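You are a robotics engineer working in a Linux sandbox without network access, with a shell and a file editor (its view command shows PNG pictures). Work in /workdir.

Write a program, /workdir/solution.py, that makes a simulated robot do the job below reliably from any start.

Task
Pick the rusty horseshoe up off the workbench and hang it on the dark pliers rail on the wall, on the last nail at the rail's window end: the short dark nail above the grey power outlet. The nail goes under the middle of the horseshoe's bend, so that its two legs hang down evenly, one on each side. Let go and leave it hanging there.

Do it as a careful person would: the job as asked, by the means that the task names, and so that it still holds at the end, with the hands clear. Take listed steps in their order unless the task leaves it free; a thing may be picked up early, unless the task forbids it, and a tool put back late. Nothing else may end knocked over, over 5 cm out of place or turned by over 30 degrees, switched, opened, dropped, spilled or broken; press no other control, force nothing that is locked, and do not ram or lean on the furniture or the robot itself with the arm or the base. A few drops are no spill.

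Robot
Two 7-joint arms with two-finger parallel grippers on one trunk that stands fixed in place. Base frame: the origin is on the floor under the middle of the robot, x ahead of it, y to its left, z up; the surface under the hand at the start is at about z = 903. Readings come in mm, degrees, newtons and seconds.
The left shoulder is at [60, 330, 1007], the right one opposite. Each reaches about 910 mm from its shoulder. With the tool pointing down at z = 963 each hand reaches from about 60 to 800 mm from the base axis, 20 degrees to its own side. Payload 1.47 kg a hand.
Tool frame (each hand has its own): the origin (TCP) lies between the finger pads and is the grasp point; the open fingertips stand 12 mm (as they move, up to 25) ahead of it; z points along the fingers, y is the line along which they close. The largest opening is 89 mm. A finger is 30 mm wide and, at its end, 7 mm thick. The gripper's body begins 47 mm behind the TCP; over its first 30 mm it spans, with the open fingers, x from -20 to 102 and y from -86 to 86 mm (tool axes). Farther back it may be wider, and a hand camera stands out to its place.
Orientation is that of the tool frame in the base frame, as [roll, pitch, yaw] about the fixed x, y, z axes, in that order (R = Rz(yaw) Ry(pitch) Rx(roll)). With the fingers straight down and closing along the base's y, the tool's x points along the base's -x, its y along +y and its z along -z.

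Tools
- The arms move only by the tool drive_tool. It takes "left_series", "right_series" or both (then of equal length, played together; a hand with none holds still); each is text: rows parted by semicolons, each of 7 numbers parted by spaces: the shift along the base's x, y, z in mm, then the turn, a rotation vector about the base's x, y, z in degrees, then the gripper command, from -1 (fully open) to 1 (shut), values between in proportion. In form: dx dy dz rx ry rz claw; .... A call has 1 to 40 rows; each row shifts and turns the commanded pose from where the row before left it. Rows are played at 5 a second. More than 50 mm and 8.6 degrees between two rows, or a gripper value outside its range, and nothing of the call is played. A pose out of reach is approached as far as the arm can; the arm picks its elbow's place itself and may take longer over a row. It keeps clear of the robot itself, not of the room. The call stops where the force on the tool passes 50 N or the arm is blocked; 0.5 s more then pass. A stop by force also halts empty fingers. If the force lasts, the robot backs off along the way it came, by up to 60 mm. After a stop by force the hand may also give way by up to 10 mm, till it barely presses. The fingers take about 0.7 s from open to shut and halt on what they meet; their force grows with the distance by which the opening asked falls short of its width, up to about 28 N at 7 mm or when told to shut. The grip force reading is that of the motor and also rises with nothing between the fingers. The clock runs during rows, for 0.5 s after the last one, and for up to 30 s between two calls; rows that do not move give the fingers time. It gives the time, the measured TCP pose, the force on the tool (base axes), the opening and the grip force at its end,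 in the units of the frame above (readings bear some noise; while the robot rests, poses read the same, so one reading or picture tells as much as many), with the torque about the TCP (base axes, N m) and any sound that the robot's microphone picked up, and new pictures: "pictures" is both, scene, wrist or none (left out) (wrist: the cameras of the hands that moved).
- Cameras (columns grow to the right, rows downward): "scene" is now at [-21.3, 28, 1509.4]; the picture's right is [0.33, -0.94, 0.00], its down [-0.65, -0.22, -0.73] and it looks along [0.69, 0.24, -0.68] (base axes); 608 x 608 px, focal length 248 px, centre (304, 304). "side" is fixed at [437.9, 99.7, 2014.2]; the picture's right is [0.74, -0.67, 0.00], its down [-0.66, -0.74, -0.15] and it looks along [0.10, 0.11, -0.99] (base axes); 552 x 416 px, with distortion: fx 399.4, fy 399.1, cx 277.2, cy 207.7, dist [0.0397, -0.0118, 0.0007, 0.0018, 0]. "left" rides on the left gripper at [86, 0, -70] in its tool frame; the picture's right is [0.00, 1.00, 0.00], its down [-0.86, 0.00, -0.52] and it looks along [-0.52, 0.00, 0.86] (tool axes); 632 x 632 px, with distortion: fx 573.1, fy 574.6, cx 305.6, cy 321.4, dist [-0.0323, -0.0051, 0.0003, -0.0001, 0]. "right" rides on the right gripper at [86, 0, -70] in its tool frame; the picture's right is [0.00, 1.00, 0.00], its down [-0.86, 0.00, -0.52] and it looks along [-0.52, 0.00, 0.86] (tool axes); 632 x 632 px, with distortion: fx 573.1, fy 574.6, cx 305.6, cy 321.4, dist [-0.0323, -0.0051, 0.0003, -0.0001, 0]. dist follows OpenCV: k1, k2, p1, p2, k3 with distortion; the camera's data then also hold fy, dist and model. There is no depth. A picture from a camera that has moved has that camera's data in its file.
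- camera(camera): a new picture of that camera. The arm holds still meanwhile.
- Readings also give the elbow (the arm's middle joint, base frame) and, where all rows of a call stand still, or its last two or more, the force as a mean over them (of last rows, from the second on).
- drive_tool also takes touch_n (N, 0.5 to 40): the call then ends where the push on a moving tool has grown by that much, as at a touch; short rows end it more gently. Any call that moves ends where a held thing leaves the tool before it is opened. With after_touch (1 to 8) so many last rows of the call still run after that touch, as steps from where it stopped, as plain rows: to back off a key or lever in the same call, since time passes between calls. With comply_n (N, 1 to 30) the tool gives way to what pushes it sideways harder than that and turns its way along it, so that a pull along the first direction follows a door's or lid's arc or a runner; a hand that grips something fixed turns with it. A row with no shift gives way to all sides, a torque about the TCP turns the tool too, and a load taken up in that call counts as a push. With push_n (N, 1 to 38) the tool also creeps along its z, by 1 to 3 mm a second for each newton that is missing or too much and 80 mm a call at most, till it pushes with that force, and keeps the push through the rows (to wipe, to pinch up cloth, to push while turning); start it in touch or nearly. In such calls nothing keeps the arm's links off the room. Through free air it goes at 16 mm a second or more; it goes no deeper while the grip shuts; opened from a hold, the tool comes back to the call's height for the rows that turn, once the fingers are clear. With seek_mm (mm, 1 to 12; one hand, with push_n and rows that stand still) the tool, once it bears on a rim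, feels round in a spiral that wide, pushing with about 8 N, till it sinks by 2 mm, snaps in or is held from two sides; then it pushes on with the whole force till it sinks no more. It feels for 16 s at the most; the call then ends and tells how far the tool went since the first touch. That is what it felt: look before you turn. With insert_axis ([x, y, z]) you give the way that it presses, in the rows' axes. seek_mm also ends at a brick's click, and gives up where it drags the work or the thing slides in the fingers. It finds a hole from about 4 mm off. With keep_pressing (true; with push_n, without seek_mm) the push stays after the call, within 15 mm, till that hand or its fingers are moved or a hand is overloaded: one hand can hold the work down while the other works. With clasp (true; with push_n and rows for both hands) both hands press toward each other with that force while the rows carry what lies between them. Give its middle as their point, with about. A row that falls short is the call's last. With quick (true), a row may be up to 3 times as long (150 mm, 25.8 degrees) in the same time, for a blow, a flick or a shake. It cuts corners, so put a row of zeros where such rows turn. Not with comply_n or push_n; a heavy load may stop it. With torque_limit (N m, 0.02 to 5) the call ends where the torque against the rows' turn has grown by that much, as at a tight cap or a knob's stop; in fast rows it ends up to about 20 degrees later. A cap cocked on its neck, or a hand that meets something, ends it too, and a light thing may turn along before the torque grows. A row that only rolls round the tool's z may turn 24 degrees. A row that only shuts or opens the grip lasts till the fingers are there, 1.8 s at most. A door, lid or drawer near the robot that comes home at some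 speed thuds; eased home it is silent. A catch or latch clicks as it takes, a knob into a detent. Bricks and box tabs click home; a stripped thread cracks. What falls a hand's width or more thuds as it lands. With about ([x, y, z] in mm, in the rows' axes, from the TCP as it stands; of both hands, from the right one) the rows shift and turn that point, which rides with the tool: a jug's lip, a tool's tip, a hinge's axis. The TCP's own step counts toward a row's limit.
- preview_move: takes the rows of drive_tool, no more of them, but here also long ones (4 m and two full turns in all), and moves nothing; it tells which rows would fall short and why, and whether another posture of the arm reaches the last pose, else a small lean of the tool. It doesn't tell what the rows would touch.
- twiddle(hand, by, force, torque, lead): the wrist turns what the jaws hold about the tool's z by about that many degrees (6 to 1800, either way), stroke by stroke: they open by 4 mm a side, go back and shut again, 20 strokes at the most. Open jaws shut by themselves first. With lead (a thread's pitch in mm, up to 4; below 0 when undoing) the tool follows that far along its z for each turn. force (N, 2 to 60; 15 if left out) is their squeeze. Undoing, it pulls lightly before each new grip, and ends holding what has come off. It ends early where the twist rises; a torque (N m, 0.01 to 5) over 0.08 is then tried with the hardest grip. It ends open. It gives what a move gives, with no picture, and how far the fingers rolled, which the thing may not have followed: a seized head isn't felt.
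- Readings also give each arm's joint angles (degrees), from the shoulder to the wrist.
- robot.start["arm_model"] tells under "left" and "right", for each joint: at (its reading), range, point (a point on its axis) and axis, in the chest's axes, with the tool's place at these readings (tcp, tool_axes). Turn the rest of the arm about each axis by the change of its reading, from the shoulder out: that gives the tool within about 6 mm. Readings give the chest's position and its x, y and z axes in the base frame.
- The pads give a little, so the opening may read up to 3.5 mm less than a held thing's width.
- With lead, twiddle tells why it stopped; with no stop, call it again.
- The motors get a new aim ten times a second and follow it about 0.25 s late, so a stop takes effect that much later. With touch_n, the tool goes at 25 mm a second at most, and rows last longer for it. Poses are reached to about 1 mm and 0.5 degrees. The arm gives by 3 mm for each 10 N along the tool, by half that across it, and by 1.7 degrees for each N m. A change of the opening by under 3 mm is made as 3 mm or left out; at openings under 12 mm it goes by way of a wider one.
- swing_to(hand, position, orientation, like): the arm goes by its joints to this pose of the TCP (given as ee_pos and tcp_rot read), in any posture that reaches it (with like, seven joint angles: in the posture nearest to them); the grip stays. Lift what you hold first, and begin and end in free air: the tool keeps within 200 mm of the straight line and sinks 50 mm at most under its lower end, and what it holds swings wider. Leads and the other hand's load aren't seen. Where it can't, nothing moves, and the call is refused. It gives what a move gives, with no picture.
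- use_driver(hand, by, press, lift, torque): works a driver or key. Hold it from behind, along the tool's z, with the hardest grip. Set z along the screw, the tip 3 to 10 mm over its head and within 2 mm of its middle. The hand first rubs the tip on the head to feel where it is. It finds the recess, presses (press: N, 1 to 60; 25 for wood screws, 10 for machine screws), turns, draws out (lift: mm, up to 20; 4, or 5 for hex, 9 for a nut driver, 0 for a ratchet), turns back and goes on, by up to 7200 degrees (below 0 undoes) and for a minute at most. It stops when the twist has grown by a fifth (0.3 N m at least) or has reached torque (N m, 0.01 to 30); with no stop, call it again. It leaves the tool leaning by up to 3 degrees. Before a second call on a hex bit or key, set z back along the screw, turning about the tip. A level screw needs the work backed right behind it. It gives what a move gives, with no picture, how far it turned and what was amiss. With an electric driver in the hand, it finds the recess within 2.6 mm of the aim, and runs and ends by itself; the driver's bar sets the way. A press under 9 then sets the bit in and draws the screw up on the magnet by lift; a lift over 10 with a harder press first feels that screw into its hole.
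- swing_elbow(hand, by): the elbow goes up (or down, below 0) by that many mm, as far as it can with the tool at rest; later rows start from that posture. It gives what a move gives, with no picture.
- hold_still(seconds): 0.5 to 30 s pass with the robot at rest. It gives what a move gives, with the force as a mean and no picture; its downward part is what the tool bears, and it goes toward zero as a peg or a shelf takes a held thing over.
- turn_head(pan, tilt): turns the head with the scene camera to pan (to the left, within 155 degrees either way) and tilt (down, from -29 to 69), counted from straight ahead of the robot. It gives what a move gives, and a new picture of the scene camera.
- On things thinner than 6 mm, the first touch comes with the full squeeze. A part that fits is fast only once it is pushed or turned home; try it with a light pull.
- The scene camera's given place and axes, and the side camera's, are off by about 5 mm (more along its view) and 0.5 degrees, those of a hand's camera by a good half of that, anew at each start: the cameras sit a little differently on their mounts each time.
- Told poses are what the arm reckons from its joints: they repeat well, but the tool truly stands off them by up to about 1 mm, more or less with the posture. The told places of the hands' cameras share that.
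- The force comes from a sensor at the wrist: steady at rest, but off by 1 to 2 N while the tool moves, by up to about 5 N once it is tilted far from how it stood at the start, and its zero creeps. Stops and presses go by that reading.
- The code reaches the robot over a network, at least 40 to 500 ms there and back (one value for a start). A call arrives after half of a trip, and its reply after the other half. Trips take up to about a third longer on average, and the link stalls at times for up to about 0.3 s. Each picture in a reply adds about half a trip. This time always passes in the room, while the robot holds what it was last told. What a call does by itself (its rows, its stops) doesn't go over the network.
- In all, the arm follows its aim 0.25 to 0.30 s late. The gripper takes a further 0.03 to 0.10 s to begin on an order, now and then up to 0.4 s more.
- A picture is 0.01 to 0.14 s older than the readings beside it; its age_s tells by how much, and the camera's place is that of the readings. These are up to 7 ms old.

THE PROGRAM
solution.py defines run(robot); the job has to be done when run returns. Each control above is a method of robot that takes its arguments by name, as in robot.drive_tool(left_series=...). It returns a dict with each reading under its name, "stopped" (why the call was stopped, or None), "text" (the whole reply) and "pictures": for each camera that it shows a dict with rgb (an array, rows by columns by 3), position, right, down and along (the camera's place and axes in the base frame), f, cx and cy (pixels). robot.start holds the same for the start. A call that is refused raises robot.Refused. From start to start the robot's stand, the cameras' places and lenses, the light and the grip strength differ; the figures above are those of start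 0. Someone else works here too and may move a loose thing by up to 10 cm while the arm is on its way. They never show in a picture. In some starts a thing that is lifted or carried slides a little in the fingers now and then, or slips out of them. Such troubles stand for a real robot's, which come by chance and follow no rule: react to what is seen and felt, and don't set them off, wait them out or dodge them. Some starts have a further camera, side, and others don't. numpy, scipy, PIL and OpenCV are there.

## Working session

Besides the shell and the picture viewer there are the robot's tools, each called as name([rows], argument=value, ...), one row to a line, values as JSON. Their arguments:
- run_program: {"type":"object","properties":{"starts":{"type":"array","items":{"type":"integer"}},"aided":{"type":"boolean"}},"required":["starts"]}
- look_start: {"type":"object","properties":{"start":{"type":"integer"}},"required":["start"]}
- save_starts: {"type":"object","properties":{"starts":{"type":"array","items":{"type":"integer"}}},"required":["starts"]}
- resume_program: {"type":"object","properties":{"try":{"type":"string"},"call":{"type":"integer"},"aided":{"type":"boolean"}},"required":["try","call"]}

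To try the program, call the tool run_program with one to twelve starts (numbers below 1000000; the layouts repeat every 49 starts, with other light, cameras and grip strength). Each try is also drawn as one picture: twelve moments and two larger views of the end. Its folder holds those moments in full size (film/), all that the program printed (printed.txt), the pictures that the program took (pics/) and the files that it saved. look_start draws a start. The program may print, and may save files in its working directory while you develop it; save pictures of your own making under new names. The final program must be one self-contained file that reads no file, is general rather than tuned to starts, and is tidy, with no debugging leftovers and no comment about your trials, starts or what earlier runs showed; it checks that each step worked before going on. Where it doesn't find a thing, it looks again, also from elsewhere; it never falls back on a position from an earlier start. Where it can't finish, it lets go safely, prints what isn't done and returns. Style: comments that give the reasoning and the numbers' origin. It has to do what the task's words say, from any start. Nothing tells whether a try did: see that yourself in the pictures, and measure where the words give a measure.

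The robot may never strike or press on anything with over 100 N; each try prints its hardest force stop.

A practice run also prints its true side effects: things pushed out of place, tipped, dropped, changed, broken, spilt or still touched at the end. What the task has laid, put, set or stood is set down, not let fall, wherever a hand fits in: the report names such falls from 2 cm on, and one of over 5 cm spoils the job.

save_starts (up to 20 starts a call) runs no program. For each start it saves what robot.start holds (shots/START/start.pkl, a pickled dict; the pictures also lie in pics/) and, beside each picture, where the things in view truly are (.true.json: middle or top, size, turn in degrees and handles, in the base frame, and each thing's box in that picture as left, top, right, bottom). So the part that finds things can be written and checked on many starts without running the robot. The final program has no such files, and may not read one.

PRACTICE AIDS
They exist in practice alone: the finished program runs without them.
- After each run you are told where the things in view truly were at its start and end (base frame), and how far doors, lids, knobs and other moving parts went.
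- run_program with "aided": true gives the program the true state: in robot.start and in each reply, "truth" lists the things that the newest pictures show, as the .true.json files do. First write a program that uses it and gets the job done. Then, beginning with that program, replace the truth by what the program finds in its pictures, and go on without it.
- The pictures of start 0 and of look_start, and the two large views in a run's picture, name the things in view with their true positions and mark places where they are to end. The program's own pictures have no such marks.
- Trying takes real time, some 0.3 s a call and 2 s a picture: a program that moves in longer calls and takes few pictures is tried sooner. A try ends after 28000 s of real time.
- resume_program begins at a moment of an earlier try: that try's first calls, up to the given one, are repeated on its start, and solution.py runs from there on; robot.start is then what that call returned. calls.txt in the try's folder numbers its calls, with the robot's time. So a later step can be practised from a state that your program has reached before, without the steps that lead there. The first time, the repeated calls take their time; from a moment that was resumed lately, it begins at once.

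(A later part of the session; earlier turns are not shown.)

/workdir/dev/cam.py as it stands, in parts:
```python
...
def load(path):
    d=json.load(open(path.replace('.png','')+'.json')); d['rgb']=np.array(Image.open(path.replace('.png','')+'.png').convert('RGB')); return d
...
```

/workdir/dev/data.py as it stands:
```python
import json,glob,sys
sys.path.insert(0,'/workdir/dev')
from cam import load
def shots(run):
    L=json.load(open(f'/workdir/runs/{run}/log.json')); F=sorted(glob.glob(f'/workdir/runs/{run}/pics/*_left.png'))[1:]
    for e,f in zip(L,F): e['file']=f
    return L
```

```bash
cd /workdir; cat src/p3_shoe.py src/p4_room.py src/p5_hand.py
```

```text
# ---------------------------------------------------------------------------------------------
# Seeing the shoe

PIECE_MIDDLES = (BAND[1:] + BAND[:-1]) / 2
PIECE_WAYS = unit(np.diff(BAND, axis=0))
# Short stretches of the band's two sides, three to a piece: middle, direction, way out of the band.
EDGE_AT, EDGE_ALONG, EDGE_OUT = map(np.array, zip(*[
    (middle + offset * way, way, side * np.cross(way, UP))
    for middle, way in zip(PIECE_MIDDLES, PIECE_WAYS) for offset in (-10, 0, 10) for side in (1, -1)]))
# Corners of one side's cross-section as (out, up), from the front face round to the back face.
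SECTION = np.array([[BAND_WIDTH / 2 - CHAMFER, THICKNESS / 2], [BAND_WIDTH / 2, THICKNESS / 2 - CHAMFER],
                    [BAND_WIDTH / 2, CHAMFER - THICKNESS / 2], [BAND_WIDTH / 2 - CHAMFER, -THICKNESS / 2]])
ACROSS = np.arange(-9, 9.01, 0.25)  # offsets at which the picture is searched for each edge

# How a shoe can move, in mm along and degrees about x, y and z.
FREE = np.array([8, 8, 8, 5, 5, 8.0])
ON_BENCH = np.array([3, 3, 0.3, 0.5, 0.5, 4])  # pushed about, but not lifted
IN_FINGERS = np.array([3, 0.15, 3, 6, 4, 0.2])  # tool axes: the pads fix its place across them

# support: the share of the visible outline that is there; match: how sharply, to rank rival fits
Fit = namedtuple("Fit", "pose support match")


def edge_evidence(view, shoe):
    """Look across each visible stretch of the shoe's outline.

    Returns the stretches' places, the directions looked along, and for each offset in ACROSS how
    well the picture's edges match the outline and the chamfers' lines inside it.
    """
    at, along, out = apply(shoe, EDGE_AT), EDGE_ALONG @ shoe[:3, :3].T, EDGE_OUT @ shoe[:3, :3].T
    across = unit(np.cross(along, at - view.eye))
    across *= np.sign((across * out).sum(1, keepdims=True))
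    corners = SECTION[:, :1] * out[:, None] + SECTION[:, 1:] * shoe[:3, 2]
    reach = (corners * across[:, None]).sum(2)
    outermost = reach.argmax(1)
    stretches = np.arange(len(at))
    at = at + corners[stretches, outermost]

    lines = at[:, None] + ACROSS[:, None] * across[:, None]
    colour = np.mean([view.sample(lines + offset * along[:, None]) for offset in (-4, -2, 0, 2, 4)], axis=0)
    seen = ~np.isnan(colour[:, np.abs(ACROSS) <= 2.5]).any((1, 2))
    # An edge is the change of colour over about three pixels, and over 1 mm at least.
    span = max(2, round(1.5 * np.linalg.norm(shoe[:3, 3] - view.eye) / view.focal[0] / 0.25))
    change = np.zeros(colour.shape[:2])
    change[:, span:-span] = np.linalg.norm(colour[:, 2 * span:] - colour[:, :-2 * span], axis=2)
    edges = np.nan_to_num(change / (change + 0.4))  # a glint counts little more than a plain edge
    evidence = edges.copy()
    for corner in range(3):
        inward = np.round((reach[stretches, outermost] - reach[:, corner]) / 0.25).astype(int)
        inner = np.take_along_axis(edges, (np.arange(len(ACROSS)) - inward[:, None]).clip(0, len(ACROSS) - 1), 1)
        evidence += 0.5 * inner * (corner < outermost)[:, None]
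    return at[seen], across[seen], evidence[seen], edges[seen]


def fit_shoe(views, guess, play=FREE, pivot=None):
    """Pull a guessed pose of the shoe onto its edges in the views.

    `play` says how far it may have shifted along and turned about the axes of `pivot`, or of its
    own frame. That matters only where the views leave the pose open.
    """
    pivot = guess if pivot is None else pivot
    to_radians = np.r_[1, 1, 1, np.radians([1, 1, 1])]
    to_pivot_axes = np.kron(np.eye(2), pivot[:3, :3].T)
    stiffness = to_pivot_axes.T @ np.diag((play * to_radians) ** -2.0) @ to_pivot_axes
    shoe, moved = guess, np.zeros(6)
    for window in (5.0, 4.0, 3.0, 2.0, 1.5, 1.0, 0.6, 0.6):
        at, across, evidence, edges = map(np.concatenate, zip(*[edge_evidence(view, shoe) for view in views]))
        if len(at) < 8:
            return Fit(guess, 0.0, 0.0)
        pull = evidence ** 3 * np.exp(-0.5 * (ACROSS / max(window, 1.0)) ** 2) + 1e-9
        near_best = pull * (np.abs(ACROSS - ACROSS[pull.argmax(1)][:, None]) <= 0.75)
        offsets = near_best @ ACROSS / near_best.sum(1)
        trust = edges.max(1) * near_best.sum(1) / pull.sum(1)
        lever = np.c_[across, np.cross(at - pivot[:3, 3] - moved[:3], across)]
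        step = np.zeros(6)
        for _ in range(4):  # least squares that give less and less weight to stray edges
            weight = trust / (1 + ((offsets - lever @ step) / (0.5 * window)) ** 2) / (0.3 * window) ** 2
            step = np.linalg.solve(lever.T * weight @ lever + stiffness,
                                   lever.T * weight @ offsets - stiffness @ moved)
        moved += step
        shoe = stepped(pivot, moved / to_radians) @ inverse(pivot) @ guess
    on_outline = edges[:, np.abs(ACROSS) <= 0.75].max(1)
    support = np.mean(on_outline > np.maximum(0.2, 1.3 * np.median(edges, axis=1)))
    return Fit(shoe, support, support * evidence[:, ACROSS == 0].mean())


def best_fit(views, guesses, play=FREE, pivot=None):
    """The best of the fits from several guesses, or None if the views don't bear it out."""
    best = max((fit_shoe(views, guess, play, pivot) for guess in guesses), key=lambda fit: fit.match, default=None)
    return best.pose if best and best.support >= 0.8 else None


def shoe_guesses(view, count=6):
    """The places where the view looks most like a shoe lying on the bench, the best first."""
    spacing, directions = 2.0, 36
    foot = view.eye + view.axes[2] * (BENCH_Z - view.eye[2]) / min(view.axes[2, 2], -0.5)
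    top = pose([foot[0], foot[1], BENCH_Z + THICKNESS])
    offsets = np.arange(-340, 340, spacing / 2)
    colour = cv2.resize(view.sample(plane_grid(top, offsets, offsets)), None, fx=0.5, fy=0.5,
                        interpolation=cv2.INTER_AREA)
    slope_x, slope_y = (np.nan_to_num(cv2.Sobel(colour, -1, *order) / 4) for order in ((1, 0), (0, 1)))
    brown = np.nan_to_num((warmth(colour) > 0.1) & (warmth(colour) < 0.9)).astype(np.float32)

    bars = []  # for each direction, how much each place looks like the middle of a piece of the band
    for c, s in ring(2 * directions)[:directions]:
        across = np.linalg.norm(c * slope_y - s * slope_x, axis=2)
        edge = (across - 1.5 * np.linalg.norm(c * slope_x + s * slope_y, axis=2)).clip(0)
        edge = cv2.dilate(edge / (edge + 0.2), np.ones((3, 3), np.uint8))
        half = np.array([-s, c]) * BAND_WIDTH / 2 / spacing
        bar = np.sqrt(shifted(edge, *half) * shifted(edge, *-half)) * (0.5 + 0.5 * brown)
        bars.append(np.mean([shifted(bar, c * k / spacing, s * k / spacing) for k in (-12, -6, 0, 6, 12)], axis=0))

    turns = [turned(UP * 180 * k / directions) for k in range(2 * directions)]
    score = np.zeros((len(turns),) + brown.shape, np.float32)
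    for layer, turn in zip(score, turns):
        for middle, way in zip(apply(turn, PIECE_MIDDLES), apply(turn, PIECE_WAYS)):
            direction = round(math.atan2(way[1], way[0]) / math.pi * directions) % directions
            layer += shifted(bars[direction], *middle[:2] / spacing) / len(PIECE_WAYS)
    places = offsets[::2] + spacing / 4
    return [top @ pose([places[i], places[j], -THICKNESS / 2]) @ turns[k]
            for k, j, i in peaks(score, 0.15, (5, 9, 9))[:count]]



# ---------------------------------------------------------------------------------------------
# Seeing what else is on the bench

def edge_points(first, second):
    """Points on the edges of whatever two views show. The camera is only shifted between them."""
    right = unit(second.eye - first.eye)
    down = unit(np.cross(first.axes[2], right))
    # Both are resampled at half their resolution, so that their rows run along the shift.
    focal, disparities = first.focal[0] / 2, 96
    rays = plane_grid(pose(axes=np.c_[right, down, np.cross(right, down)]),
                      np.arange(-200 - disparities, 200) / focal, np.arange(-200, 200) / focal, 1.0)
    colours = [view.sample(view.eye + rays) for view in (first, second)]
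    matcher = cv2.StereoSGBM_create(0, disparities, 5, P1=400, P2=2400, disp12MaxDiff=1, uniquenessRatio=15,
                                    speckleWindowSize=150, speckleRange=1, mode=cv2.STEREO_SGBM_MODE_HH)
    disparity = matcher.compute(*[(60 * np.nan_to_num(colour - 2)).astype(np.uint8) for colour in colours]) / 16

    edges = []  # plain surfaces match anywhere, and so do the borders of the pictures
    for colour in colours:
        slope = np.linalg.norm(ndimage.gaussian_filter(colour, (1, 1, 0), order=(0, 1, 0)), axis=2)
        edges.append(np.nan_to_num(slope) > 5 * np.nanmedian(slope))
    rows, columns = np.nonzero(edges[0] & (disparity > 1))
    disparity = disparity[rows, columns]
    depth = focal * np.linalg.norm(second.eye - first.eye) / disparity
    in_both = edges[1][rows, columns - disparity.round().astype(int)]
    return (first.eye + rays[rows, columns] * depth[:, None])[in_both]


# ---------------------------------------------------------------------------------------------
# Moving

FAST, SLOW, GENTLE = 200.0, 50.0, 15.0  # mm/s: in free air, near things, and into a touch
CARRYING_Z = BENCH_Z + 135  # here a level shoe in the fingers passes over the jars
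FREE_AIR_Z = BENCH_Z + 260  # here the whole hand is over the ball, the tallest thing about
TOUCH = 4.0  # N: twice what the force reading is off while the tool moves


def moved(frame, shift):
    return pose(shift) @ frame


def drawn_back(tool, distance):
    return tool @ pose([0, 0, -distance])


def outward(position):
    """The level direction from the left shoulder to a place."""
    return unit((position - SHOULDER) * [1, 1, 0])


def within_reach(position, most, height):
    """A place at this height, shifted along the way from the shoulder till it is 330 to `most` mm out."""
    reach = np.clip(math.dist(position[:2], SHOULDER[:2]), 330, most)
    return np.r_[(SHOULDER + reach * outward(position))[:2], height]


def arm_coordinates(tool):
    """Position, elevation of the tool's z, and its twist, which is about the last joint's angle."""
    right = np.cross(outward(tool[:3, 3]), UP)
    elevation = math.atan2(tool[2, 2], tool[:3, 2] @ outward(tool[:3, 3]))
    return np.r_[tool[:3, 3], np.degrees([elevation, -math.atan2(tool[:3, 0] @ right, tool[:3, 1] @ right)])]


def arm_pose(coordinates):
    """The pose with these arm coordinates whose z lies in the upright plane through the shoulder."""
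    position, (elevation, twist) = coordinates[:3], coordinates[3:]
    level = pose(position, np.c_[UP, np.cross(outward(position), UP), outward(position)])
    return level @ turned([0, elevation, 0]) @ turned([0, 0, -twist])


def route(start, end, bow=(0, 0, 0)):
    """Poses that lead to `end` the way round that the last joint allows, bowed aside if asked.

    On the way the tool points within the arm's plane, so the wrist straightens without flipping over.
    """
    first, last = arm_coordinates(start), arm_coordinates(end)
    return [arm_pose(first + share * (last - first) + math.sin(math.pi * share) * np.r_[bow, 0, 0])
            for share in np.arange(1, 5) / 5] + [end]


def eased(corners, speed):
    """Poses for the rows of a path, which starts and ends softly so as not to jolt what is held."""
    steps = [step_between(*leg) for leg in zip(corners, corners[1:])]
    # Rows come five a second. A degree counts as 5 mm, so FAST keeps within a row's 50 mm and 8.6 degrees.
    rows = np.cumsum([0] + [max(np.linalg.norm(step[:3]), 5 * np.linalg.norm(step[3:]), 0.01) * 5 / speed
                            for step in steps])
    count = math.ceil(rows[-1]) + 2
    pace = np.minimum(np.arange(1, count + 1), np.arange(count, 0, -1)).clip(max=3)
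    progress = np.interp(pace.cumsum() / pace.sum() * rows[-1], rows, np.arange(len(corners)))
    legs = progress.astype(int).clip(max=len(steps) - 1)
    return corners[:1] + [stepped(corners[leg], steps[leg] * (done - leg)) for leg, done in zip(legs, progress)]


class Hand:
    """One arm with its gripper and camera."""

    def __init__(self, robot, side):
        self.robot, self.side = robot, side
        self.mount_error = np.zeros(3)
        self.claw = -1.0
        self._read(robot.start)
        self.aim = self.pose  # rows count from the pose last asked for, not from the measured one

    def _read(self, reply):
        axes = Rotation.from_euler("xyz", reply[f"{self.side}_tcp_rot"], degrees=True).as_matrix()
        self.pose = pose(reply[f"{self.side}_ee_pos"], axes)
        self.opening = reply[f"{self.side}_opening"]

    def _series(self, poses):
        rows = (np.r_[step_between(*leg), self.claw] for leg in zip(poses, poses[1:]))
        return {f"{self.side}_series": "; ".join(" ".join(f"{value:.3f}" for value in row) for row in rows)}

    def _arrived(self, reply, target):
        self._read(reply)
        shift, turn = apart(self.pose, target)
        arrived = not reply["stopped"] and shift < 5 and turn < 3
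        self.aim = target if arrived else self.pose  # the robot too goes on from where it stopped
        return arrived

    def move(self, *targets, speed=FAST, guarded=False):
        """Go through the poses. A guarded move ends at a touch, and tells whether it got through."""
        path = eased([self.aim, *targets], speed)
        for first in range(0, len(path) - 1, 40):
            part = path[first:first + 41]
            reply = self.robot.drive_tool(**self._series(part), **({"touch_n": TOUCH} if guarded else {}))
            if not self._arrived(reply, part[-1]):
                if guarded and reply["stopped"]:
                    return False
                raise Setback(reply["stopped"] or "a pose was out of reach")
        return True

    def swing(self, target):
        """Go to a pose through free air, into the posture with the elbow up and the wrist not flipped."""
        angles = Rotation.from_matrix(target[:3, :3]).as_euler("xyz", degrees=True)
        elevation, twist = arm_coordinates(target)[3:]
        reply = self.robot.swing_to(hand=self.side, position=target[:3, 3].tolist(), orientation=angles.tolist(),
                                    like=[0, 0, 0, 110, 0, -30 - elevation, twist])
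        if not self._arrived(reply, target):
            raise Setback(reply["stopped"] or "a pose was out of reach")

    def reaches(self, *targets):
        return "fall short" not in self.robot.preview_move(**self._series([self.aim, *targets]))["text"]

    def open_to(self, opening):
        self.claw = 1 - 2 * min(opening, FULL_OPENING) / FULL_OPENING
        self._arrived(self.robot.drive_tool(**self._series([self.aim] * 4)), self.aim)

    def picture(self):
        return self.robot.camera(camera=self.side)["pictures"][self.side]

    def view(self, picture=None):
        return HandView(picture or self.picture(), self.opening, self.mount_error).without_fingers()

    def pictures_from(self, targets):
        pictures = []
        for target in targets:
            self.move(target)
            pictures.append(self.picture())
        return pictures

    def views_from(self, targets):
        return [self.view(picture) for picture in self.pictures_from(targets)]
```

```bash
cd /workdir; cat src/p6_job.py
```

```text
# ---------------------------------------------------------------------------------------------
# Grips

STRADDLE = BAND_WIDTH + 16.0  # the opening that passes the band with 8 mm to spare on each side


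def grip_on(piece, way=1, lean=0):
    """The tool pose, in the shoe's frame, that pinches a piece with the tips level with its back face.

    A leaning tool reaches farther; it pinches with the pads' corner on the side away from the camera.
    """
    along = way * PIECE_WAYS[piece]
    tips = pose(PIECE_MIDDLES[piece] - UP * THICKNESS / 2, np.c_[along, np.cross(-UP, along), -UP])
    return tips @ turned([0, lean, 0]) @ pose([-PAD_EDGES[0, 0, 0] if lean else 0, 0, -FINGERTIP])


HANGING_GRIP = grip_on(2)  # left of the bend's middle, with the camera looking at that middle
# Any of these will do to shift the shoe to a better place; the best balanced come first.
SHIFTING_GRIPS = [grip_on(piece, way, lean) for lean in (0, 30, 45) for piece, way in (
    (3, 1), (3, -1), (4, 1), (4, -1), (2, 1), (2, -1), (5, 1), (5, -1), (1, 1), (6, -1))]


def obstructed(tool, points):
    """Whether the gripper would meet some of the points on its way along its z to this pose."""
    x, y, z = apply(inverse(tool), points).T
    ends = (abs(x) < 17) & (abs(y) < STRADDLE / 2 + 9) & (z < FINGERTIP)
    knuckles = (abs(x) < 22) & (abs(y) < STRADDLE / 2 + 35) & (z < FINGERTIP - 17)
    body = (x > -45) & (x < 112) & (abs(y) < 94) & (z < -39)  # as described, with 8 mm to spare
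    return np.count_nonzero(ends | knuckles | body) > 15  # a few may be false matches


def off_the_shoe(points, shoe):
    """The points that aren't on the shoe's band."""
    middle_line = np.linspace(BAND[:-1], BAND[1:], 8).reshape(-1, 3)
    gaps = (apply(inverse(shoe), points)[:, None] - middle_line) * [1, 1, 0.8]
    return points[np.linalg.norm(gaps, axis=2).min(1, initial=np.inf) > BAND_WIDTH / 2 + 6]


def room_around(places, points):
    """For each place, the level distance to the tenth nearest point, which discounts false matches."""
    return spatial.cKDTree(points[:, :2]).query(np.asarray(places)[:, :2], [10])[0][:, 0]


# ---------------------------------------------------------------------------------------------
# The job

def close_ups(frame, eyes):
    """Tool poses, turned as for hanging, with the camera at these places of a wall frame."""
    return [frame @ pose(eye, HANGING_GRIP[:3, :3]) @ pose(-CAMERA_AT) for eye in eyes]


def locate_nail(hand):
    """A wall frame at the head of the last nail, at that end of the rail which is over the outlet."""
    for y in hand.pose[1, 3] + np.array([0, -150, 150, -300, 300]):
        # The camera lies on its side, so that the rail runs between the fingers and not behind them.
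        places = [aimed_camera([430, y, z], [1430, y, z - 150], [0, 1, 0]) for z in (1330, 1220)]
        hand.swing(places[0])
        overview = hand.pictures_from(places)
        views = [hand.view(picture) for picture in overview]
        for wall, way in rail_ends(find_bolts(views)):
            outlet = outlet_under(views, wall)
            if outlet is None or abs(outlet) > 70:
                continue
            wall = wall @ pose([outlet, 0, 0])
            # From above and from the window's side the head stands out against plain wood.
            places = close_ups(wall, [(20, 60, 172), (57, 95, 162), (97, 60, 157)])
            in_front = moved(places[0], 150 * wall[:3, 2])
            hand.swing(in_front)
            close = hand.pictures_from(places)
            hand.move(in_front)
            hand.mount_error = find_mount_error(overview + close)
            heads = find_nail_heads([hand.view(picture) for picture in close], wall)
            last = max(heads, key=lambda head: way * head[0], default=None)
            if last is not None and abs(last[0]) < 40:  # within the outlet's width
                return wall @ pose(last)
    raise GiveUp("the nail over the outlet wasn't found")


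def over_bench(spot):
    """The tool pose that looks at a spot of the bench from 370 mm up, which shows 400 mm square."""
    return aimed_camera(within_reach(spot, 560, BENCH_Z + 370), [spot[0], spot[1], BENCH_Z], -outward(spot))


def seen_again(views, shoe):
    shoe = best_fit(views, [shoe])
    if shoe is None:
        raise Setback("the shoe is no longer where it was")
    return shoe


class Job:
    """The shoe's way from the bench to the nail, and what is known about it so far."""

    # The hanging shoe in the nail's frame. The head stands 22 mm out from the rail's bolts; 8 mm
    # behind it the shoe's front face is well past the head and its back is still clear of them.
    SEATED = pose([0, 0, -8.0]) @ pose(-SEAT)
    RAISE = 14.0  # held this much higher, the bend clears the head by about 10 mm

    def __init__(self, hand, nail):
        self.hand, self.nail = hand, nail
        self.held = None  # the shoe's pose in the tool frame, while it is in the fingers
        self.last_place = None  # where the shoe was last seen or felt
        self.first_place = None  # where it was first seen
        self.lay_at = None  # its pose when it was last taken from the bench
        self.clutter = None  # points on the things round that place
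        self.blocked = []  # tool poses at which the fingers didn't get round the band
        self.among_things = False  # whether the hand has left the free air over the bench

    def attempt(self):
        """Go on from wherever the shoe is. True once it is seen to hang well."""
        self.withdraw()
        if self.last_place is not None and apply(inverse(self.nail), self.last_place)[2] < 80:
            shoe = self.look_at_nail()
            if shoe is not None:
                if self.hangs_well(shoe):
                    return True
                print("The horseshoe hangs askew; setting it right.")
                self.take_from_nail(shoe)
                self.lower_onto_nail()
                return False
            self.withdraw()
        shoe, points = self.search_bench()
        grip = self.choose_grip(shoe, points)
        self.pick_up(shoe, grip)
        if grip is HANGING_GRIP:  # in any other grip it is put in a better place as the hand withdraws
            self.carry_to_nail()
            self.pass_over_head()
            self.lower_onto_nail()
        return False

    # Finding and taking the shoe

    def search_bench(self):
        """The shoe's pose, and points on the things round it."""
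        hand = self.hand
        spots = [apply(self.nail, [across, 0, out]) for out in (500, 290, 80) for across in (0, 250, -250)]
        if self.last_place is not None:
            spots = sorted(spots + [self.last_place], key=lambda spot: math.dist(spot[:2], self.last_place[:2]))
        for spot in spots:
            hand.swing(over_bench(spot))
            view = hand.view()
            shoe = best_fit([view], shoe_guesses(view))
            if shoe is None:
                continue
            # Three views in an L give its tilt, and the depth of edges that run any way.
            corner = over_bench(shoe[:3, 3] + 60 * outward(shoe[:3, 3]))
            right, down = 55 * CAMERA_AXES[:2]
            views = hand.views_from([corner @ pose(-right), corner, corner @ pose(down)])
            shoe = best_fit(views, [shoe] + shoe_guesses(views[1]))
            if shoe is None:
                continue
            points = np.r_[edge_points(views[1], views[0]), edge_points(views[1], views[2])]
            points = off_the_shoe(points[points[:, 2] > BENCH_Z + 12], shoe)  # lower ones may be mere marks
            self.last_place = shoe[:3, 3]
            if self.first_place is None:
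                self.first_place, self.clutter = shoe[:3, 3], points
            return shoe, points
        raise GiveUp("the horseshoe wasn't found within reach")

    def choose_grip(self, shoe, points):
        """The grip for hanging if there is room and reach for it, else one to shift the shoe with."""
        # A plain wall shows no edges. Take it to stand out as far as the outlet, 40 mm behind the head.
        heights = np.arange(BENCH_Z + 60 - self.nail[2, 3], 0, 5)
        points = np.r_[points, plane_grid(self.nail, np.arange(-500, 500, 5), heights, -40).reshape(-1, 3)]
        for grip in [HANGING_GRIP] + SHIFTING_GRIPS:
            tool = shoe @ grip
            if (all(max(apart(tool, other)) > 10 for other in self.blocked)
                    and not obstructed(tool, points) and self.can_work_at(tool)):
                return grip
        raise GiveUp("the horseshoe lies where the fingers can't get at it")

    def can_work_at(self, tool):
        """Whether the arm gets down to a pose on the bench and up again, with a little to spare."""
        return abs(arm_coordinates(tool)[4]) < 165 and self.hand.reaches(
            *route(self.hand.aim, drawn_back(tool, 110)), moved(tool, 10 * outward(tool[:3, 3])), moved(tool, 40 * UP))

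    def pick_up(self, shoe, grip):
        """Come down in stages, each with a look in case the shoe has been moved, and lift it a little."""
        hand = self.hand
        self.among_things = True
        hand.move(*route(hand.aim, drawn_back(shoe @ grip, 110)))
        far = hand.view()
        shoe = seen_again([far], shoe)
        hand.open_to(STRADDLE)
        hand.move(drawn_back(shoe @ grip, 40))
        near = hand.view()
        shoe = seen_again([far, near], seen_again([near], shoe))
        self.close_on(shoe, grip)
        self.lay_at, gripped = shoe, self.held
        hand.move(moved(hand.aim, 40 * UP), speed=SLOW)
        self.check_hold()
        shift, turn = apart(gripped, self.held)
        if shift > 3 or turn > 2.5:  # the pads cover only 8 mm of it, so little would be left to hold
            self.put_down(shoe)
            raise Setback("the shoe slid in the fingers as it was lifted")

    def close_on(self, shoe, grip):
        """Feel forward till the tips meet the bench or are just past the band, and pinch it."""
        hand, tool = self.hand, shoe @ grip
        hand.move(drawn_back(tool, -3), speed=GENTLE, guarded=True)
        if apply(inverse(tool), hand.pose[:3, 3])[2] > -3:
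            hand.open_to(0)
            pinched = best_fit([hand.view()], [shoe], ON_BENCH) if self.feels_band() else None
            if pinched is not None:
                self.held = inverse(hand.pose) @ pinched
                return
        self.blocked.append(tool)
        raise Setback("the fingers didn't get round the band")

    def feels_band(self):
        return abs(self.hand.opening - BAND_WIDTH) < 3.5  # as much as the pads may give

    def check_hold(self):
        """Measure anew how the shoe sits in the fingers."""
        if not self.feels_band():
            raise Setback("the shoe slipped out")
        view = self.hand.view()
        # A slide along the line of sight hardly shows, so the fit is started at several depths.
        guesses = [view.tool @ pose([-0.6 * slide, 0, slide]) @ self.held for slide in (-3, 0, 3, 6)]
        shoe = best_fit([view], guesses, IN_FINGERS, drawn_back(view.tool, THICKNESS / 2 - FINGERTIP))
        if shoe is None:
            raise Setback("the shoe doesn't sit in the fingers as it should")
        self.held = inverse(view.tool) @ shoe

    # Hanging it

    def holding_at(self, above, out):
        """The tool pose that holds the shoe upright, this far above and in front of its place on the nail."""
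        return self.nail @ pose([0, above, out]) @ self.SEATED @ inverse(self.held)

    def carry_to_nail(self):
        """Stand the shoe up while it rises, as the wrist hangs low under a level tool."""
        start = self.cleared(CARRYING_Z)
        upright = arm_pose(arm_coordinates(self.holding_at(self.RAISE, 190)))
        tall = self.clutter[self.clutter[:, 2] > BENCH_Z + 35]

        def room(poses):  # a heavy thing is best not carried over what it could knock down
            return room_around([(tool @ self.held)[:3, 3] for tool in poses], tall).clip(max=SHOE_RADIUS + 25).sum()

        lanes = [route(start, upright, bow * self.nail[:3, 0]) for bow in (0, -30, 30, -60, 60)]
        self.hand.move(start, *max(lanes, key=room), self.holding_at(self.RAISE, 40))

    def pass_over_head(self):
        for _ in range(3):
            self.check_hold()
            self.hand.move(self.holding_at(self.RAISE, 25), speed=SLOW)
            if self.hand.move(self.holding_at(self.RAISE, 0), speed=GENTLE, guarded=True):
                return
            self.hand.move(self.holding_at(self.RAISE, 40), speed=SLOW)
        raise Setback("the shoe didn't pass over the nail's head")

    def lower_onto_nail(self):
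        """Let go only when the shoe is felt to bear on something at the very place of the nail."""
        hand = self.hand
        for _ in range(3):
            self.check_hold()
            touched = not hand.move(self.holding_at(8, 0), self.holding_at(-6, 0), speed=GENTLE, guarded=True)
            if touched and apart(hand.pose, self.holding_at(0, 0))[0] < 4.5:
                self.let_go()
                return
            hand.move(moved(hand.aim, self.RAISE * UP), speed=SLOW)
        raise Setback("the nail wasn't felt under the bend")

    def look_at_nail(self):
        """The shoe's pose if it is on the nail, by whatever part of its band."""
        places = close_ups(self.nail, [(40, 45, 170), (95, 70, 160)])
        self.hand.swing(moved(places[0], 150 * self.nail[:3, 2]))
        self.among_things = True
        guesses = [self.nail @ self.SEATED @ turned(angle * UP) for angle in range(-72, 73, 12)]
        return best_fit(self.hand.views_from(places), guesses)

    def hangs_well(self, shoe):
        shoe = inverse(self.nail) @ shoe
        across, above, out = apply(shoe, SEAT)
        # A nail 3 mm off the middle turns the shoe by 4.5 degrees, and its legs' ends differ by 6 mm.
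        uneven = math.degrees(math.atan2(shoe[0, 1], shoe[1, 1]))
        return abs(across) < 3 and abs(uneven) < 4.5 and abs(above) < 4 and out < -THICKNESS / 2

    def take_from_nail(self, shoe):
        hand = self.hand
        beside_nail = math.dist(apply(shoe, PIECE_MIDDLES[2]), self.nail[:3, 3]) < 35
        grip = grip_on(1) if beside_nail else HANGING_GRIP
        hand.open_to(STRADDLE)
        hand.move(drawn_back(shoe @ grip, 40), speed=SLOW)
        self.close_on(shoe, grip)
        hand.move(moved(hand.aim, 8 * UP), speed=GENTLE, guarded=True)

    # Letting go and getting clear

    def let_go(self):
        self.last_place, self.held = (self.hand.pose @ self.held)[:3, 3], None
        self.hand.open_to(BAND_WIDTH + 12)
        self.hand.move(drawn_back(self.hand.aim, 40), speed=SLOW)

    def put_down(self, place):
        tool = place @ inverse(self.held)
        self.hand.move(moved(tool, 25 * UP), speed=SLOW)
        self.hand.move(moved(tool, -6 * UP), speed=GENTLE, guarded=True)
        self.let_go()

    def good_place(self):
        """A pose on the clearest spot near the shoe's first place, from which it can be taken for hanging."""
        # Only spots farther from the robot are sure to be on the bench.
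        spots = plane_grid(pose(self.first_place), np.arange(0, 81, 10), np.arange(-60, 61, 10)).reshape(-1, 3)
        spot = spots[room_around(spots, self.clutter).clip(max=SHOE_RADIUS + 30).argmax()]
        places = [pose([spot[0], spot[1], BENCH_Z + THICKNESS / 2]) @ turned(angle * UP) for angle in range(0, 360, 20)]
        for place in sorted(places, key=lambda place: abs(arm_coordinates(place @ inverse(self.held))[4])):
            tools = place @ inverse(self.held), place @ HANGING_GRIP
            if (abs(arm_coordinates(tools[1])[4]) < 150 and self.can_work_at(tools[0])
                    and not any(obstructed(tool, self.clutter) for tool in tools)):
                return place
        return self.lay_at  # back where it was taken from

    def cleared(self, height):
        """The present aim, taken up to a height and drawn in from the wall without a turn."""
        position = self.hand.aim[:3, 3]
        return pose(within_reach(position, 500, max(height, position[2])), self.hand.aim[:3, :3])

    def withdraw(self):
        """Bring the hand back to the free air, open. A shoe that it still holds is put on the bench first."""
        hand = self.hand
        if not self.among_things:
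            return
        if self.held is not None:
            hand.open_to(0)  # after a loss the fingers need a moment to tell
            self.last_place = (hand.pose @ self.held)[:3, 3]
            if self.feels_band():
                hand.move(self.cleared(CARRYING_Z))
                place = self.good_place()
                hand.move(*route(hand.aim, moved(place @ inverse(self.held), 110 * UP)))
                self.put_down(place)
            self.held = None
        if hand.claw == 1 and hand.opening > 3:  # shut on something that isn't the band
            hand.open_to(hand.opening + 12)
        hand.move(drawn_back(hand.aim, 30), speed=SLOW)
        hand.move(self.cleared(FREE_AIR_Z))
        hand.open_to(FULL_OPENING)
        self.among_things = False


def run(robot):
    job = None
    try:
        idle = Hand(robot, "right")  # it waits before its own shoulder, out of the left arm's way
        idle.move(pose([300, -280, idle.pose[2, 3]], idle.pose[:3, :3]))
        hand = Hand(robot, "left")
        job = Job(hand, locate_nail(hand))
        for _ in range(12):
            try:
                if job.attempt():
                    print("The horseshoe hangs evenly on the nail.")
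                    break
            except (Setback, robot.Refused) as setback:
                print(f"Setback: {setback}.")
        else:
            raise GiveUp("too many setbacks")
    except (GiveUp, Setback, robot.Refused) as reason:
        print(f"Not done: the horseshoe isn't seen to hang evenly on the nail: {reason}.")
    if job is not None:
        try:
            job.withdraw()
        except (Setback, robot.Refused) as reason:
            print(f"The hand couldn't get clear: {reason}.")
```

```bash
cd /workdir; cat dev/endure.py; ls runs; ls runs/014*; for d in runs/014*/*; do echo == $d; cat $d/printed.txt | head -70; done
```

```text
def thing(r,name):
    return next((t for t in r['truth'] if t['name']==name),None)
def true_nail(robot):
    t=thing(robot.start,'pincers nail')['top']
    return pose([872.3,t[1],1214.5],np.array([[0,-1,0],[0,0,1],[-1,0,0.]]).T)
def run(robot):
    np.set_printoptions(precision=1,suppress=True,linewidth=200)
    idle = Hand(robot, "right"); idle.move(pose([300, -280, idle.pose[2, 3]], idle.pose[:3, :3]))
    hand=Hand(robot,'left'); nail=true_nail(robot)
    places=close_ups(nail,[(20,60,300),(57,95,290),(97,60,280)]); hand.swing(places[0]); hand.mount_error=find_mount_error(hand.pictures_from(places))
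    job=Job(hand,nail)
    def tell(tag):
        r=robot.camera(camera='left'); h=thing(r,'horseshoe'); r2=None
        print(tag,r.get('time_s'),hand.opening,None if h is None else (apply(inverse(hand.pose),h['centre']),h['tilt']))
    for mode in ('flat','flat','up','up'):
        try:
            job.withdraw()
            shoe,points=job.search_bench(); grip=job.choose_grip(shoe,points)
            if grip is not HANGING_GRIP: print('other grip'); job.pick_up(shoe,grip); continue
            job.among_things=True
            hand.move(*route(hand.aim,drawn_back(shoe@grip,110))); far=hand.view(); shoe=seen_again([far],shoe); hand.open_to(STRADDLE)
            hand.move(drawn_back(shoe@grip,40)); shoe=seen_again([far,hand.view()],shoe); job.close_on(shoe,grip); job.lay_at=shoe
            tell(mode+' shut')
            hand.move(moved(hand.aim,40*UP),speed=SLOW); tell('lift')
            if mode=='up':
                c=arm_coordinates(hand.aim); c[2]=1190; c[3]=5; c[4]=-60; c[0]=max(c[0],480)
                hand.move(*route(hand.aim,arm_pose(c)),speed=150); tell('upright')
            for k in range(3):
                robot.hold_still(seconds=2); tell('  still')
            for k in range(8):
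                hand.move(moved(hand.aim,np.array([70,0,0])*(-1)**k),speed=100); tell('  leg')
            if mode=='flat': job.put_down(shoe)
        except Setback as e: print('SETBACK',e)
003_start4
004_start0
005_start0
006_start1
006_start10
006_start11
006_start12
006_start2
006_start3
006_start4
006_start5
006_start6
006_start7
006_start8
006_start9
007_start8
008_start11
009_start8
010_start4
011_start11
011_start12
011_start2
011_start3
011_start5
011_start7
011_start8
012_start0
013_start0
013_start1
013_start2
014_start0
014_start1
014_start2
014_start4
runs/014_start0:
calls.txt
film
film.png
pics
printed.txt
solution.py

runs/014_start1:
calls.txt
film
film.png
pics
printed.txt
solution.py

runs/014_start2:
calls.txt
film
film.png
pics
printed.txt
solution.py

runs/014_start4:
calls.txt
film
film.png
pics
printed.txt
solution.py
== runs/014_start0/calls.txt
== runs/014_start0/film
== runs/014_start0/film.png
== runs/014_start0/pics
== runs/014_start0/printed.txt
== runs/014_start0/solution.py
== runs/014_start1/calls.txt
== runs/014_start1/film
== runs/014_start1/film.png
== runs/014_start1/pics
== runs/014_start1/printed.txt
== runs/014_start1/solution.py
== runs/014_start2/calls.txt
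== runs/014_start2/film
== runs/014_start2/film.png
== runs/014_start2/pics
== runs/014_start2/printed.txt
== runs/014_start2/solution.py
== runs/014_start4/calls.txt
== runs/014_start4/film
== runs/014_start4/film.png
== runs/014_start4/pics
== runs/014_start4/printed.txt
== runs/014_start4/solution.pycat: runs/014_start0/calls.txt/printed.txt: Not a directory
cat: runs/014_start0/film/printed.txt: No such file or directory
cat: runs/014_start0/film.png/printed.txt: Not a directory
cat: runs/014_start0/pics/printed.txt: No such file or directory
cat: runs/014_start0/printed.txt/printed.txt: Not a directory
cat: runs/014_start0/solution.py/printed.txt: Not a directory
cat: runs/014_start1/calls.txt/printed.txt: Not a directory
cat: runs/014_start1/film/printed.txt: No such file or directory
cat: runs/014_start1/film.png/printed.txt: Not a directory
cat: runs/014_start1/pics/printed.txt: No such file or directory
cat: runs/014_start1/printed.txt/printed.txt: Not a directory
cat: runs/014_start1/solution.py/printed.txt: Not a directory
cat: runs/014_start2/calls.txt/printed.txt: Not a directory
cat: runs/014_start2/film/printed.txt: No such file or directory
cat: runs/014_start2/film.png/printed.txt: Not a directory
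cat: runs/014_start2/pics/printed.txt: No such file or directory
cat: runs/014_start2/printed.txt/printed.txt: Not a directory
cat: runs/014_start2/solution.py/printed.txt: Not a directory
cat: runs/014_start4/calls.txt/printed.txt: Not a directory
cat: runs/014_start4/film/printed.txt: No such file or directory
cat: runs/014_start4/film.png/printed.txt: Not a directory
cat: runs/014_start4/pics/printed.txt: No such file or directory
cat: runs/014_start4/printed.txt/printed.txt: Not a directory
cat: runs/014_start4/solution.py/printed.txt: Not a directory
```

View /workdir/start0/pics/000_scene.png

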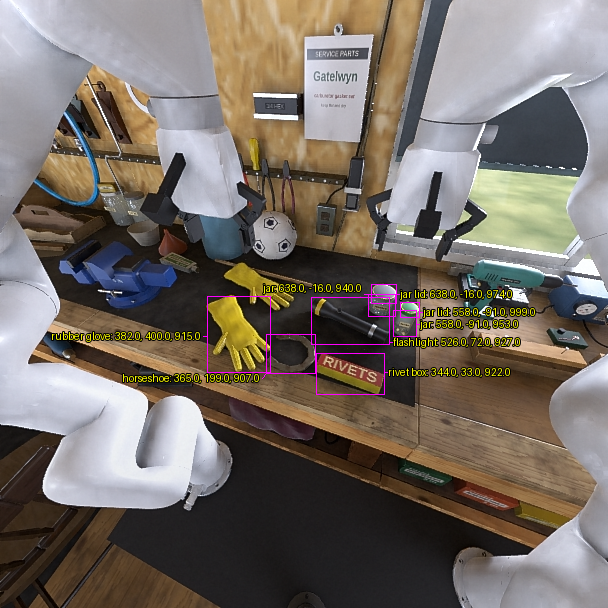

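```bash
cd /workdir; for d in runs/014_start0 runs/014_start2 runs/014_start4; do echo == $d; cat $d/printed.txt | head -70; done; for d in runs/013*; do echo == $d; cat $d/printed.txt; done
```

```text
== runs/014_start0
flat shut None 20.0 (array([ 0.7, 53.1, 21.6]), 0)
SETBACK stopped in row 6 (left hand): the held thing left the tool; the commanded pose is now the measured one
flat shut None 20.8 (array([ 1.4, 52.7, 21.5]), 0)
lift None 20.8 (array([ 1.7, 53.3, 21.7]), 0)
  still None 20.8 (array([ 1.7, 53.3, 21.7]), 0)
  still None 20.8 (array([ 1.7, 53.3, 21.7]), 0)
  still None 20.8 (array([ 1.7, 53.3, 21.7]), 0)
  leg None 20.0 (array([-3.2, 52.1, 38.3]), 21)
  leg None 20.0 (array([-3.3, 52.7, 38.5]), 20)
  leg None 20.0 (array([-3.3, 51.8, 39. ]), 20)
  leg None 20.0 (array([-3. , 51.7, 38.5]), 20)
  leg None 20.0 (array([-2.5, 52.3, 38.2]), 20)
  leg None 20.0 (array([-3.3, 52.2, 39. ]), 20)
  leg None 20.0 (array([-3.1, 52.1, 38.4]), 20)
  leg None 20.0 (array([-2. , 52.4, 38.1]), 20)
up shut None 20.8 (array([ 0.8, 53.2, 21. ]), 0)
lift None 20.8 (array([ 1.2, 53.2, 21.3]), 0)
upright None 20.0 (array([ 1.8, 52.4, 26.6]), 95)
  still None 20.0 (array([ 1.5, 52.3, 27.5]), 95)
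  still None 20.0 (array([ 1.5, 52.3, 27.5]), 95)
  still None 20.0 (array([ 1.5, 52.3, 27.5]), 95)
  leg None 20.0 (array([ 1.3, 53.1, 26.6]), 95)
  leg None 20.0 (array([ 1.5, 53. , 26.7]), 95)
  leg None 20.0 (array([ 1.9, 53.7, 27.8]), 95)
  leg None 20.0 (array([ 1.1, 52.3, 27.5]), 95)
  leg None 20.0 (array([ 2. , 53.3, 27.2]), 95)
  leg None 20.0 (array([ 1. , 53.4, 25.4]), 93)
  leg None 20.0 (array([ 2.2, 53.1, 25. ]), 93)
  leg None 20.0 (array([ 1.5, 52.8, 25.7]), 93)
SETBACK stopped in row 9 (left hand): the held thing left the tool; the commanded pose is now the measured one
== runs/014_start2
flat shut None 19.9 (array([ 1.7, 52.5, 21.3]), 0)
lift None 19.9 (array([ 1.8, 52.8, 21.5]), 0)
  still None 19.9 (array([ 1.8, 52.8, 21.5]), 0)
  still None 19.9 (array([ 1.8, 52.8, 21.5]), 0)
  still None 19.9 (array([ 1.8, 52.8, 21.5]), 0)
  leg None 19.9 (array([ 2. , 52.7, 21.2]), 0)
  leg None 19.9 (array([ 2.2, 52.6, 22.1]), 0)
  leg None 19.9 (array([ 2.1, 52.7, 21.1]), 0)
  leg None 19.9 (array([ 2.1, 52.7, 21.4]), 0)
  leg None 19.9 (array([ 1.9, 52.8, 21.5]), 0)
  leg None 19.9 (array([ 2.2, 52.9, 24.2]), 3)
  leg None 19.9 (array([ 2. , 52.9, 24.7]), 3)
  leg None 19.9 (array([ 1.9, 52.7, 24. ]), 3)
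flat shut None 19.9 (array([ 2.6, 52.9, 21.3]), 0)
SETBACK stopped in row 6 (left hand): the held thing left the tool; the commanded pose is now the measured one
up shut None 19.9 (array([ 2. , 52.5, 21.2]), 0)
lift None 19.9 (array([ 1.7, 52.4, 21.4]), 0)
upright None 19.9 (array([ 2.1, 52.1, 20.5]), 95)
  still None 19.9 (array([ 2.1, 52.1, 20.5]), 95)
  still None 19.9 (array([ 2.1, 52.1, 20.5]), 95)
  still None 19.9 (array([ 2.1, 52.1, 20.5]), 95)
  leg None 19.9 (array([ 2. , 52.7, 21.7]), 95)
  leg None 19.9 (array([ 1.5, 51.9, 21.6]), 95)
  leg None 19.9 (array([ 2.1, 52.9, 21.8]), 95)
  leg None 19.9 (array([ 2. , 52.3, 22. ]), 95)
  leg None 19.9 (array([ 1.7, 52.9, 16.2]), 95)
  leg None 19.7 (array([ 2.4, 52.4, 10.3]), 95)
  leg None 19.7 (array([ 2.5, 53.2, 10.2]), 95)
  leg None 19.7 (array([ 2.3, 52.4, 10.7]), 95)
up shut None 20.4 (array([ 2. , 53.5, 21.6]), 0)
lift None 20.4 (array([ 1.9, 53.1, 22.4]), 1)
upright None 20.4 (array([ 1.9, 52.5, 22.1]), 96)
  still None 20.4 (array([ 1.9, 52.5, 22.1]), 96)
  still None 20.4 (array([ 1.9, 52.5, 22.1]), 96)
  still None 20.4 (array([ 1.9, 52.5, 22.1]), 96)
  leg None 20.4 (array([ 2.1, 52.7, 22.6]), 96)
  leg None 20.4 (array([ 1.5, 52.5, 22.5]), 96)
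  leg None 20.4 (array([ 2. , 52.8, 22.3]), 96)
  leg None 20.4 (array([ 1.7, 52.7, 22.2]), 96)
  leg None 20.4 (array([ 2.1, 52.8, 22.6]), 96)
  leg None 19.9 (array([ 2.2, 52.5, 18.5]), 95)
  leg None 19.9 (array([ 2.4, 52.9, 18.5]), 95)
  leg None 19.9 (array([ 2.5, 52.4, 18.5]), 95)
== runs/014_start4
flat shut None 20.0 (array([ 2.2, 53.1, 21.9]), 0)
lift None 20.0 (array([ 1.5, 52.7, 22. ]), 0)
  still None 20.0 (array([ 1.5, 52.7, 22. ]), 0)
  still None 20.0 (array([ 1.5, 52.7, 22. ]), 0)
  still None 20.0 (array([ 1.5, 52.7, 22. ]), 0)
SETBACK stopped in row 6 (left hand): the held thing left the tool; the commanded pose is now the measured one
other grip
up shut None 20.0 (array([ 1.8, 53.7, 21.9]), 0)
lift None 20.0 (array([ 1.7, 53.3, 21.4]), 0)
SETBACK stopped in row 4 (left hand): the held thing left the tool; the commanded pose is now the measured one
up shut None 20.5 (array([ 1.3, 53.4, 21.3]), 0)
lift None 20.5 (array([ 1.5, 52.9, 21.1]), 0)
SETBACK stopped in row 12 (left hand): the held thing left the tool; the commanded pose is now the measured one
== runs/013_start0
Setback: stopped in row 5 (left hand): the held thing left the tool; the commanded pose is now the measured one.
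Setback: stopped in row 13 (left hand): the held thing left the tool; the commanded pose is now the measured one.
Setback: the fingers didn't get round the band.
Setback: stopped in row 6 (left hand): the held thing left the tool; the commanded pose is now the measured one.
Setback: stopped in row 6 (left hand): the held thing left the tool; the commanded pose is now the measured one.
The horseshoe hangs evenly on the nail.
== runs/013_start1
The horseshoe hangs evenly on the nail.
== runs/013_start2
Setback: stopped in row 4 (left hand): the held thing left the tool; the commanded pose is now the measured one.
Setback: stopped in row 15 (left hand): the held thing left the tool; the commanded pose is now the measured one.
Setback: the shoe slid in the fingers as it was lifted.
Setback: the shoe slid in the fingers as it was lifted.
Setback: the shoe slid in the fingers as it was lifted.
Setback: stopped in row 20 (left hand): the held thing left the tool; the commanded pose is now the measured one.
Not done: the horseshoe isn't seen to hang evenly on the nail: the horseshoe wasn't found within reach.
```

```bash
cd /workdir; cat runs/013_start1/calls.txt | cut -c1-200 | head -80; cat dev/common.py
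```

```text
1 2.3 s drive_tool
2 7.0 s swing_to
3 8.4 s drive_tool
4 8.8 s camera
5 10.8 s drive_tool
6 11.1 s camera
7 14.6 s swing_to
8 16.7 s drive_tool
9 17.0 s camera
10 18.8 s drive_tool
11 19.1 s camera
12 20.9 s drive_tool
13 21.3 s camera
14 23.7 s drive_tool
15 27.5 s swing_to
16 27.8 s camera
17 30.6 s drive_tool
18 31.0 s camera
19 32.8 s drive_tool
20 33.1 s camera
21 34.9 s drive_tool
22 35.3 s camera
23 36.9 s preview_move
24 40.5 s drive_tool
25 40.8 s camera
26 42.9 s drive_tool
27 44.5 s drive_tool
28 44.9 s camera
29 49.5 s drive_tool
30 51.2 s drive_tool
31 51.5 s camera
32 53.8 s drive_tool
33 54.1 s camera
34 59.9 s drive_tool
35 60.2 s camera
36 62.1 s drive_tool
37 65.1 s drive_tool
38 65.5 s camera
39 68.3 s drive_tool
40 70.0 s drive_tool
41 72.0 s drive_tool
42 73.9 s drive_tool
43 76.5 s drive_tool
44 78.4 s drive_tool
45 80.7 s swing_to
46 83.0 s drive_tool
47 83.3 s camera
48 85.1 s drive_tool
49 85.5 s camera
50 88.6 s drive_tool
51 91.0 s drive_tool
52 92.5 s drive_tool
import sys,time,glob; sys.path.insert(0,'/workdir/dev')
from data import *
from PIL import Image
exec(''.join(open(f).read() for f in sorted(glob.glob('/workdir/src/p*.py'))))
np.set_printoptions(precision=1,suppress=True,linewidth=200)
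def rel(A,B): return step_between(A,B).round(1)
def tpose(h):
    y=math.radians(h['yaw']); w=np.array([math.cos(y),math.sin(y),0]); return pose(h['centre'],np.c_[np.cross(w,UP),w,UP])
def hv(e,m=np.zeros(3)): return HandView(load(e['file']),e['open'],m)
def draw(v,rgb,shoe,col=(0,255,0)):
    im=np.ascontiguousarray((255*(rgb/255.)**0.7).astype(np.uint8))
    for p in v.project(edge_evidence(v,shoe)[0]): cv2.circle(im,tuple(p.round().astype(int).tolist()),2,col,-1)
    im[np.isnan(v.colour[...,0])]//=2
    return im
```

```bash
cd /workdir; ls dev; python3 - <<'E'
import pickle,numpy as np
np.set_printoptions(precision=1,suppress=True,linewidth=200)
s=pickle.load(open('shots/0/start.pkl','rb'))
m=s['arm_model']['left']
print(type(m))
if isinstance(m,dict):
    for k,v in m.items():
        if isinstance(v,list) and isinstance(v[0],dict):
            for j in v: print(j)
        else: print(k,v)
E
cat dev/kin.py 2>/dev/null | head -60
```

```text
aided1.py
base.py
cam.py
common.py
data.py
endure.py
m.png
m0.png
m1.png
m2.png
mont.py
quiet.py
showlog.py
t1.py
tab.py
tf.py
th.py
tn.py
ts.py
tst.py
z.png
<class 'dict'>
at [62.07, -31.08, -20.64, 80.05, -13.43, 128.56, -144.39]
range [[-175.0, 175.0], [-116.0, 118.0], [-175.0, 175.0], [-3.0, 181.0], [-175.0, 175.0], [-95.0, 178.0], [-175.0, 175.0]]
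point [[60.0, 330.0, 0.0], [60.0, 330.0, 0.0], [-10.8, 463.7, 250.9], [25.2, 435.1, 276.3], [214.9, 321.1, 548.9], [214.9, 321.1, 548.9], [276.7, 276.6, 451.9]]
axis [[0.0, 0.0, -1.0], [0.8835, 0.4683, 0.0], [0.2418, -0.4562, -0.8564], [0.6854, 0.705, -0.182], [-0.6347, 0.456, -0.6239], [0.5838, 0.8119, -0.0005], [-0.0002, 0.0008, 1.0]]
slides [False, False, False, False, False, False, False]
tcp [276.7, 276.5, 302.1]
tool_axes [[-1.0, 0.0018, -0.0002], [0.0018, 1.0, -0.0008], [0.0002, -0.0008, -1.0]]
```

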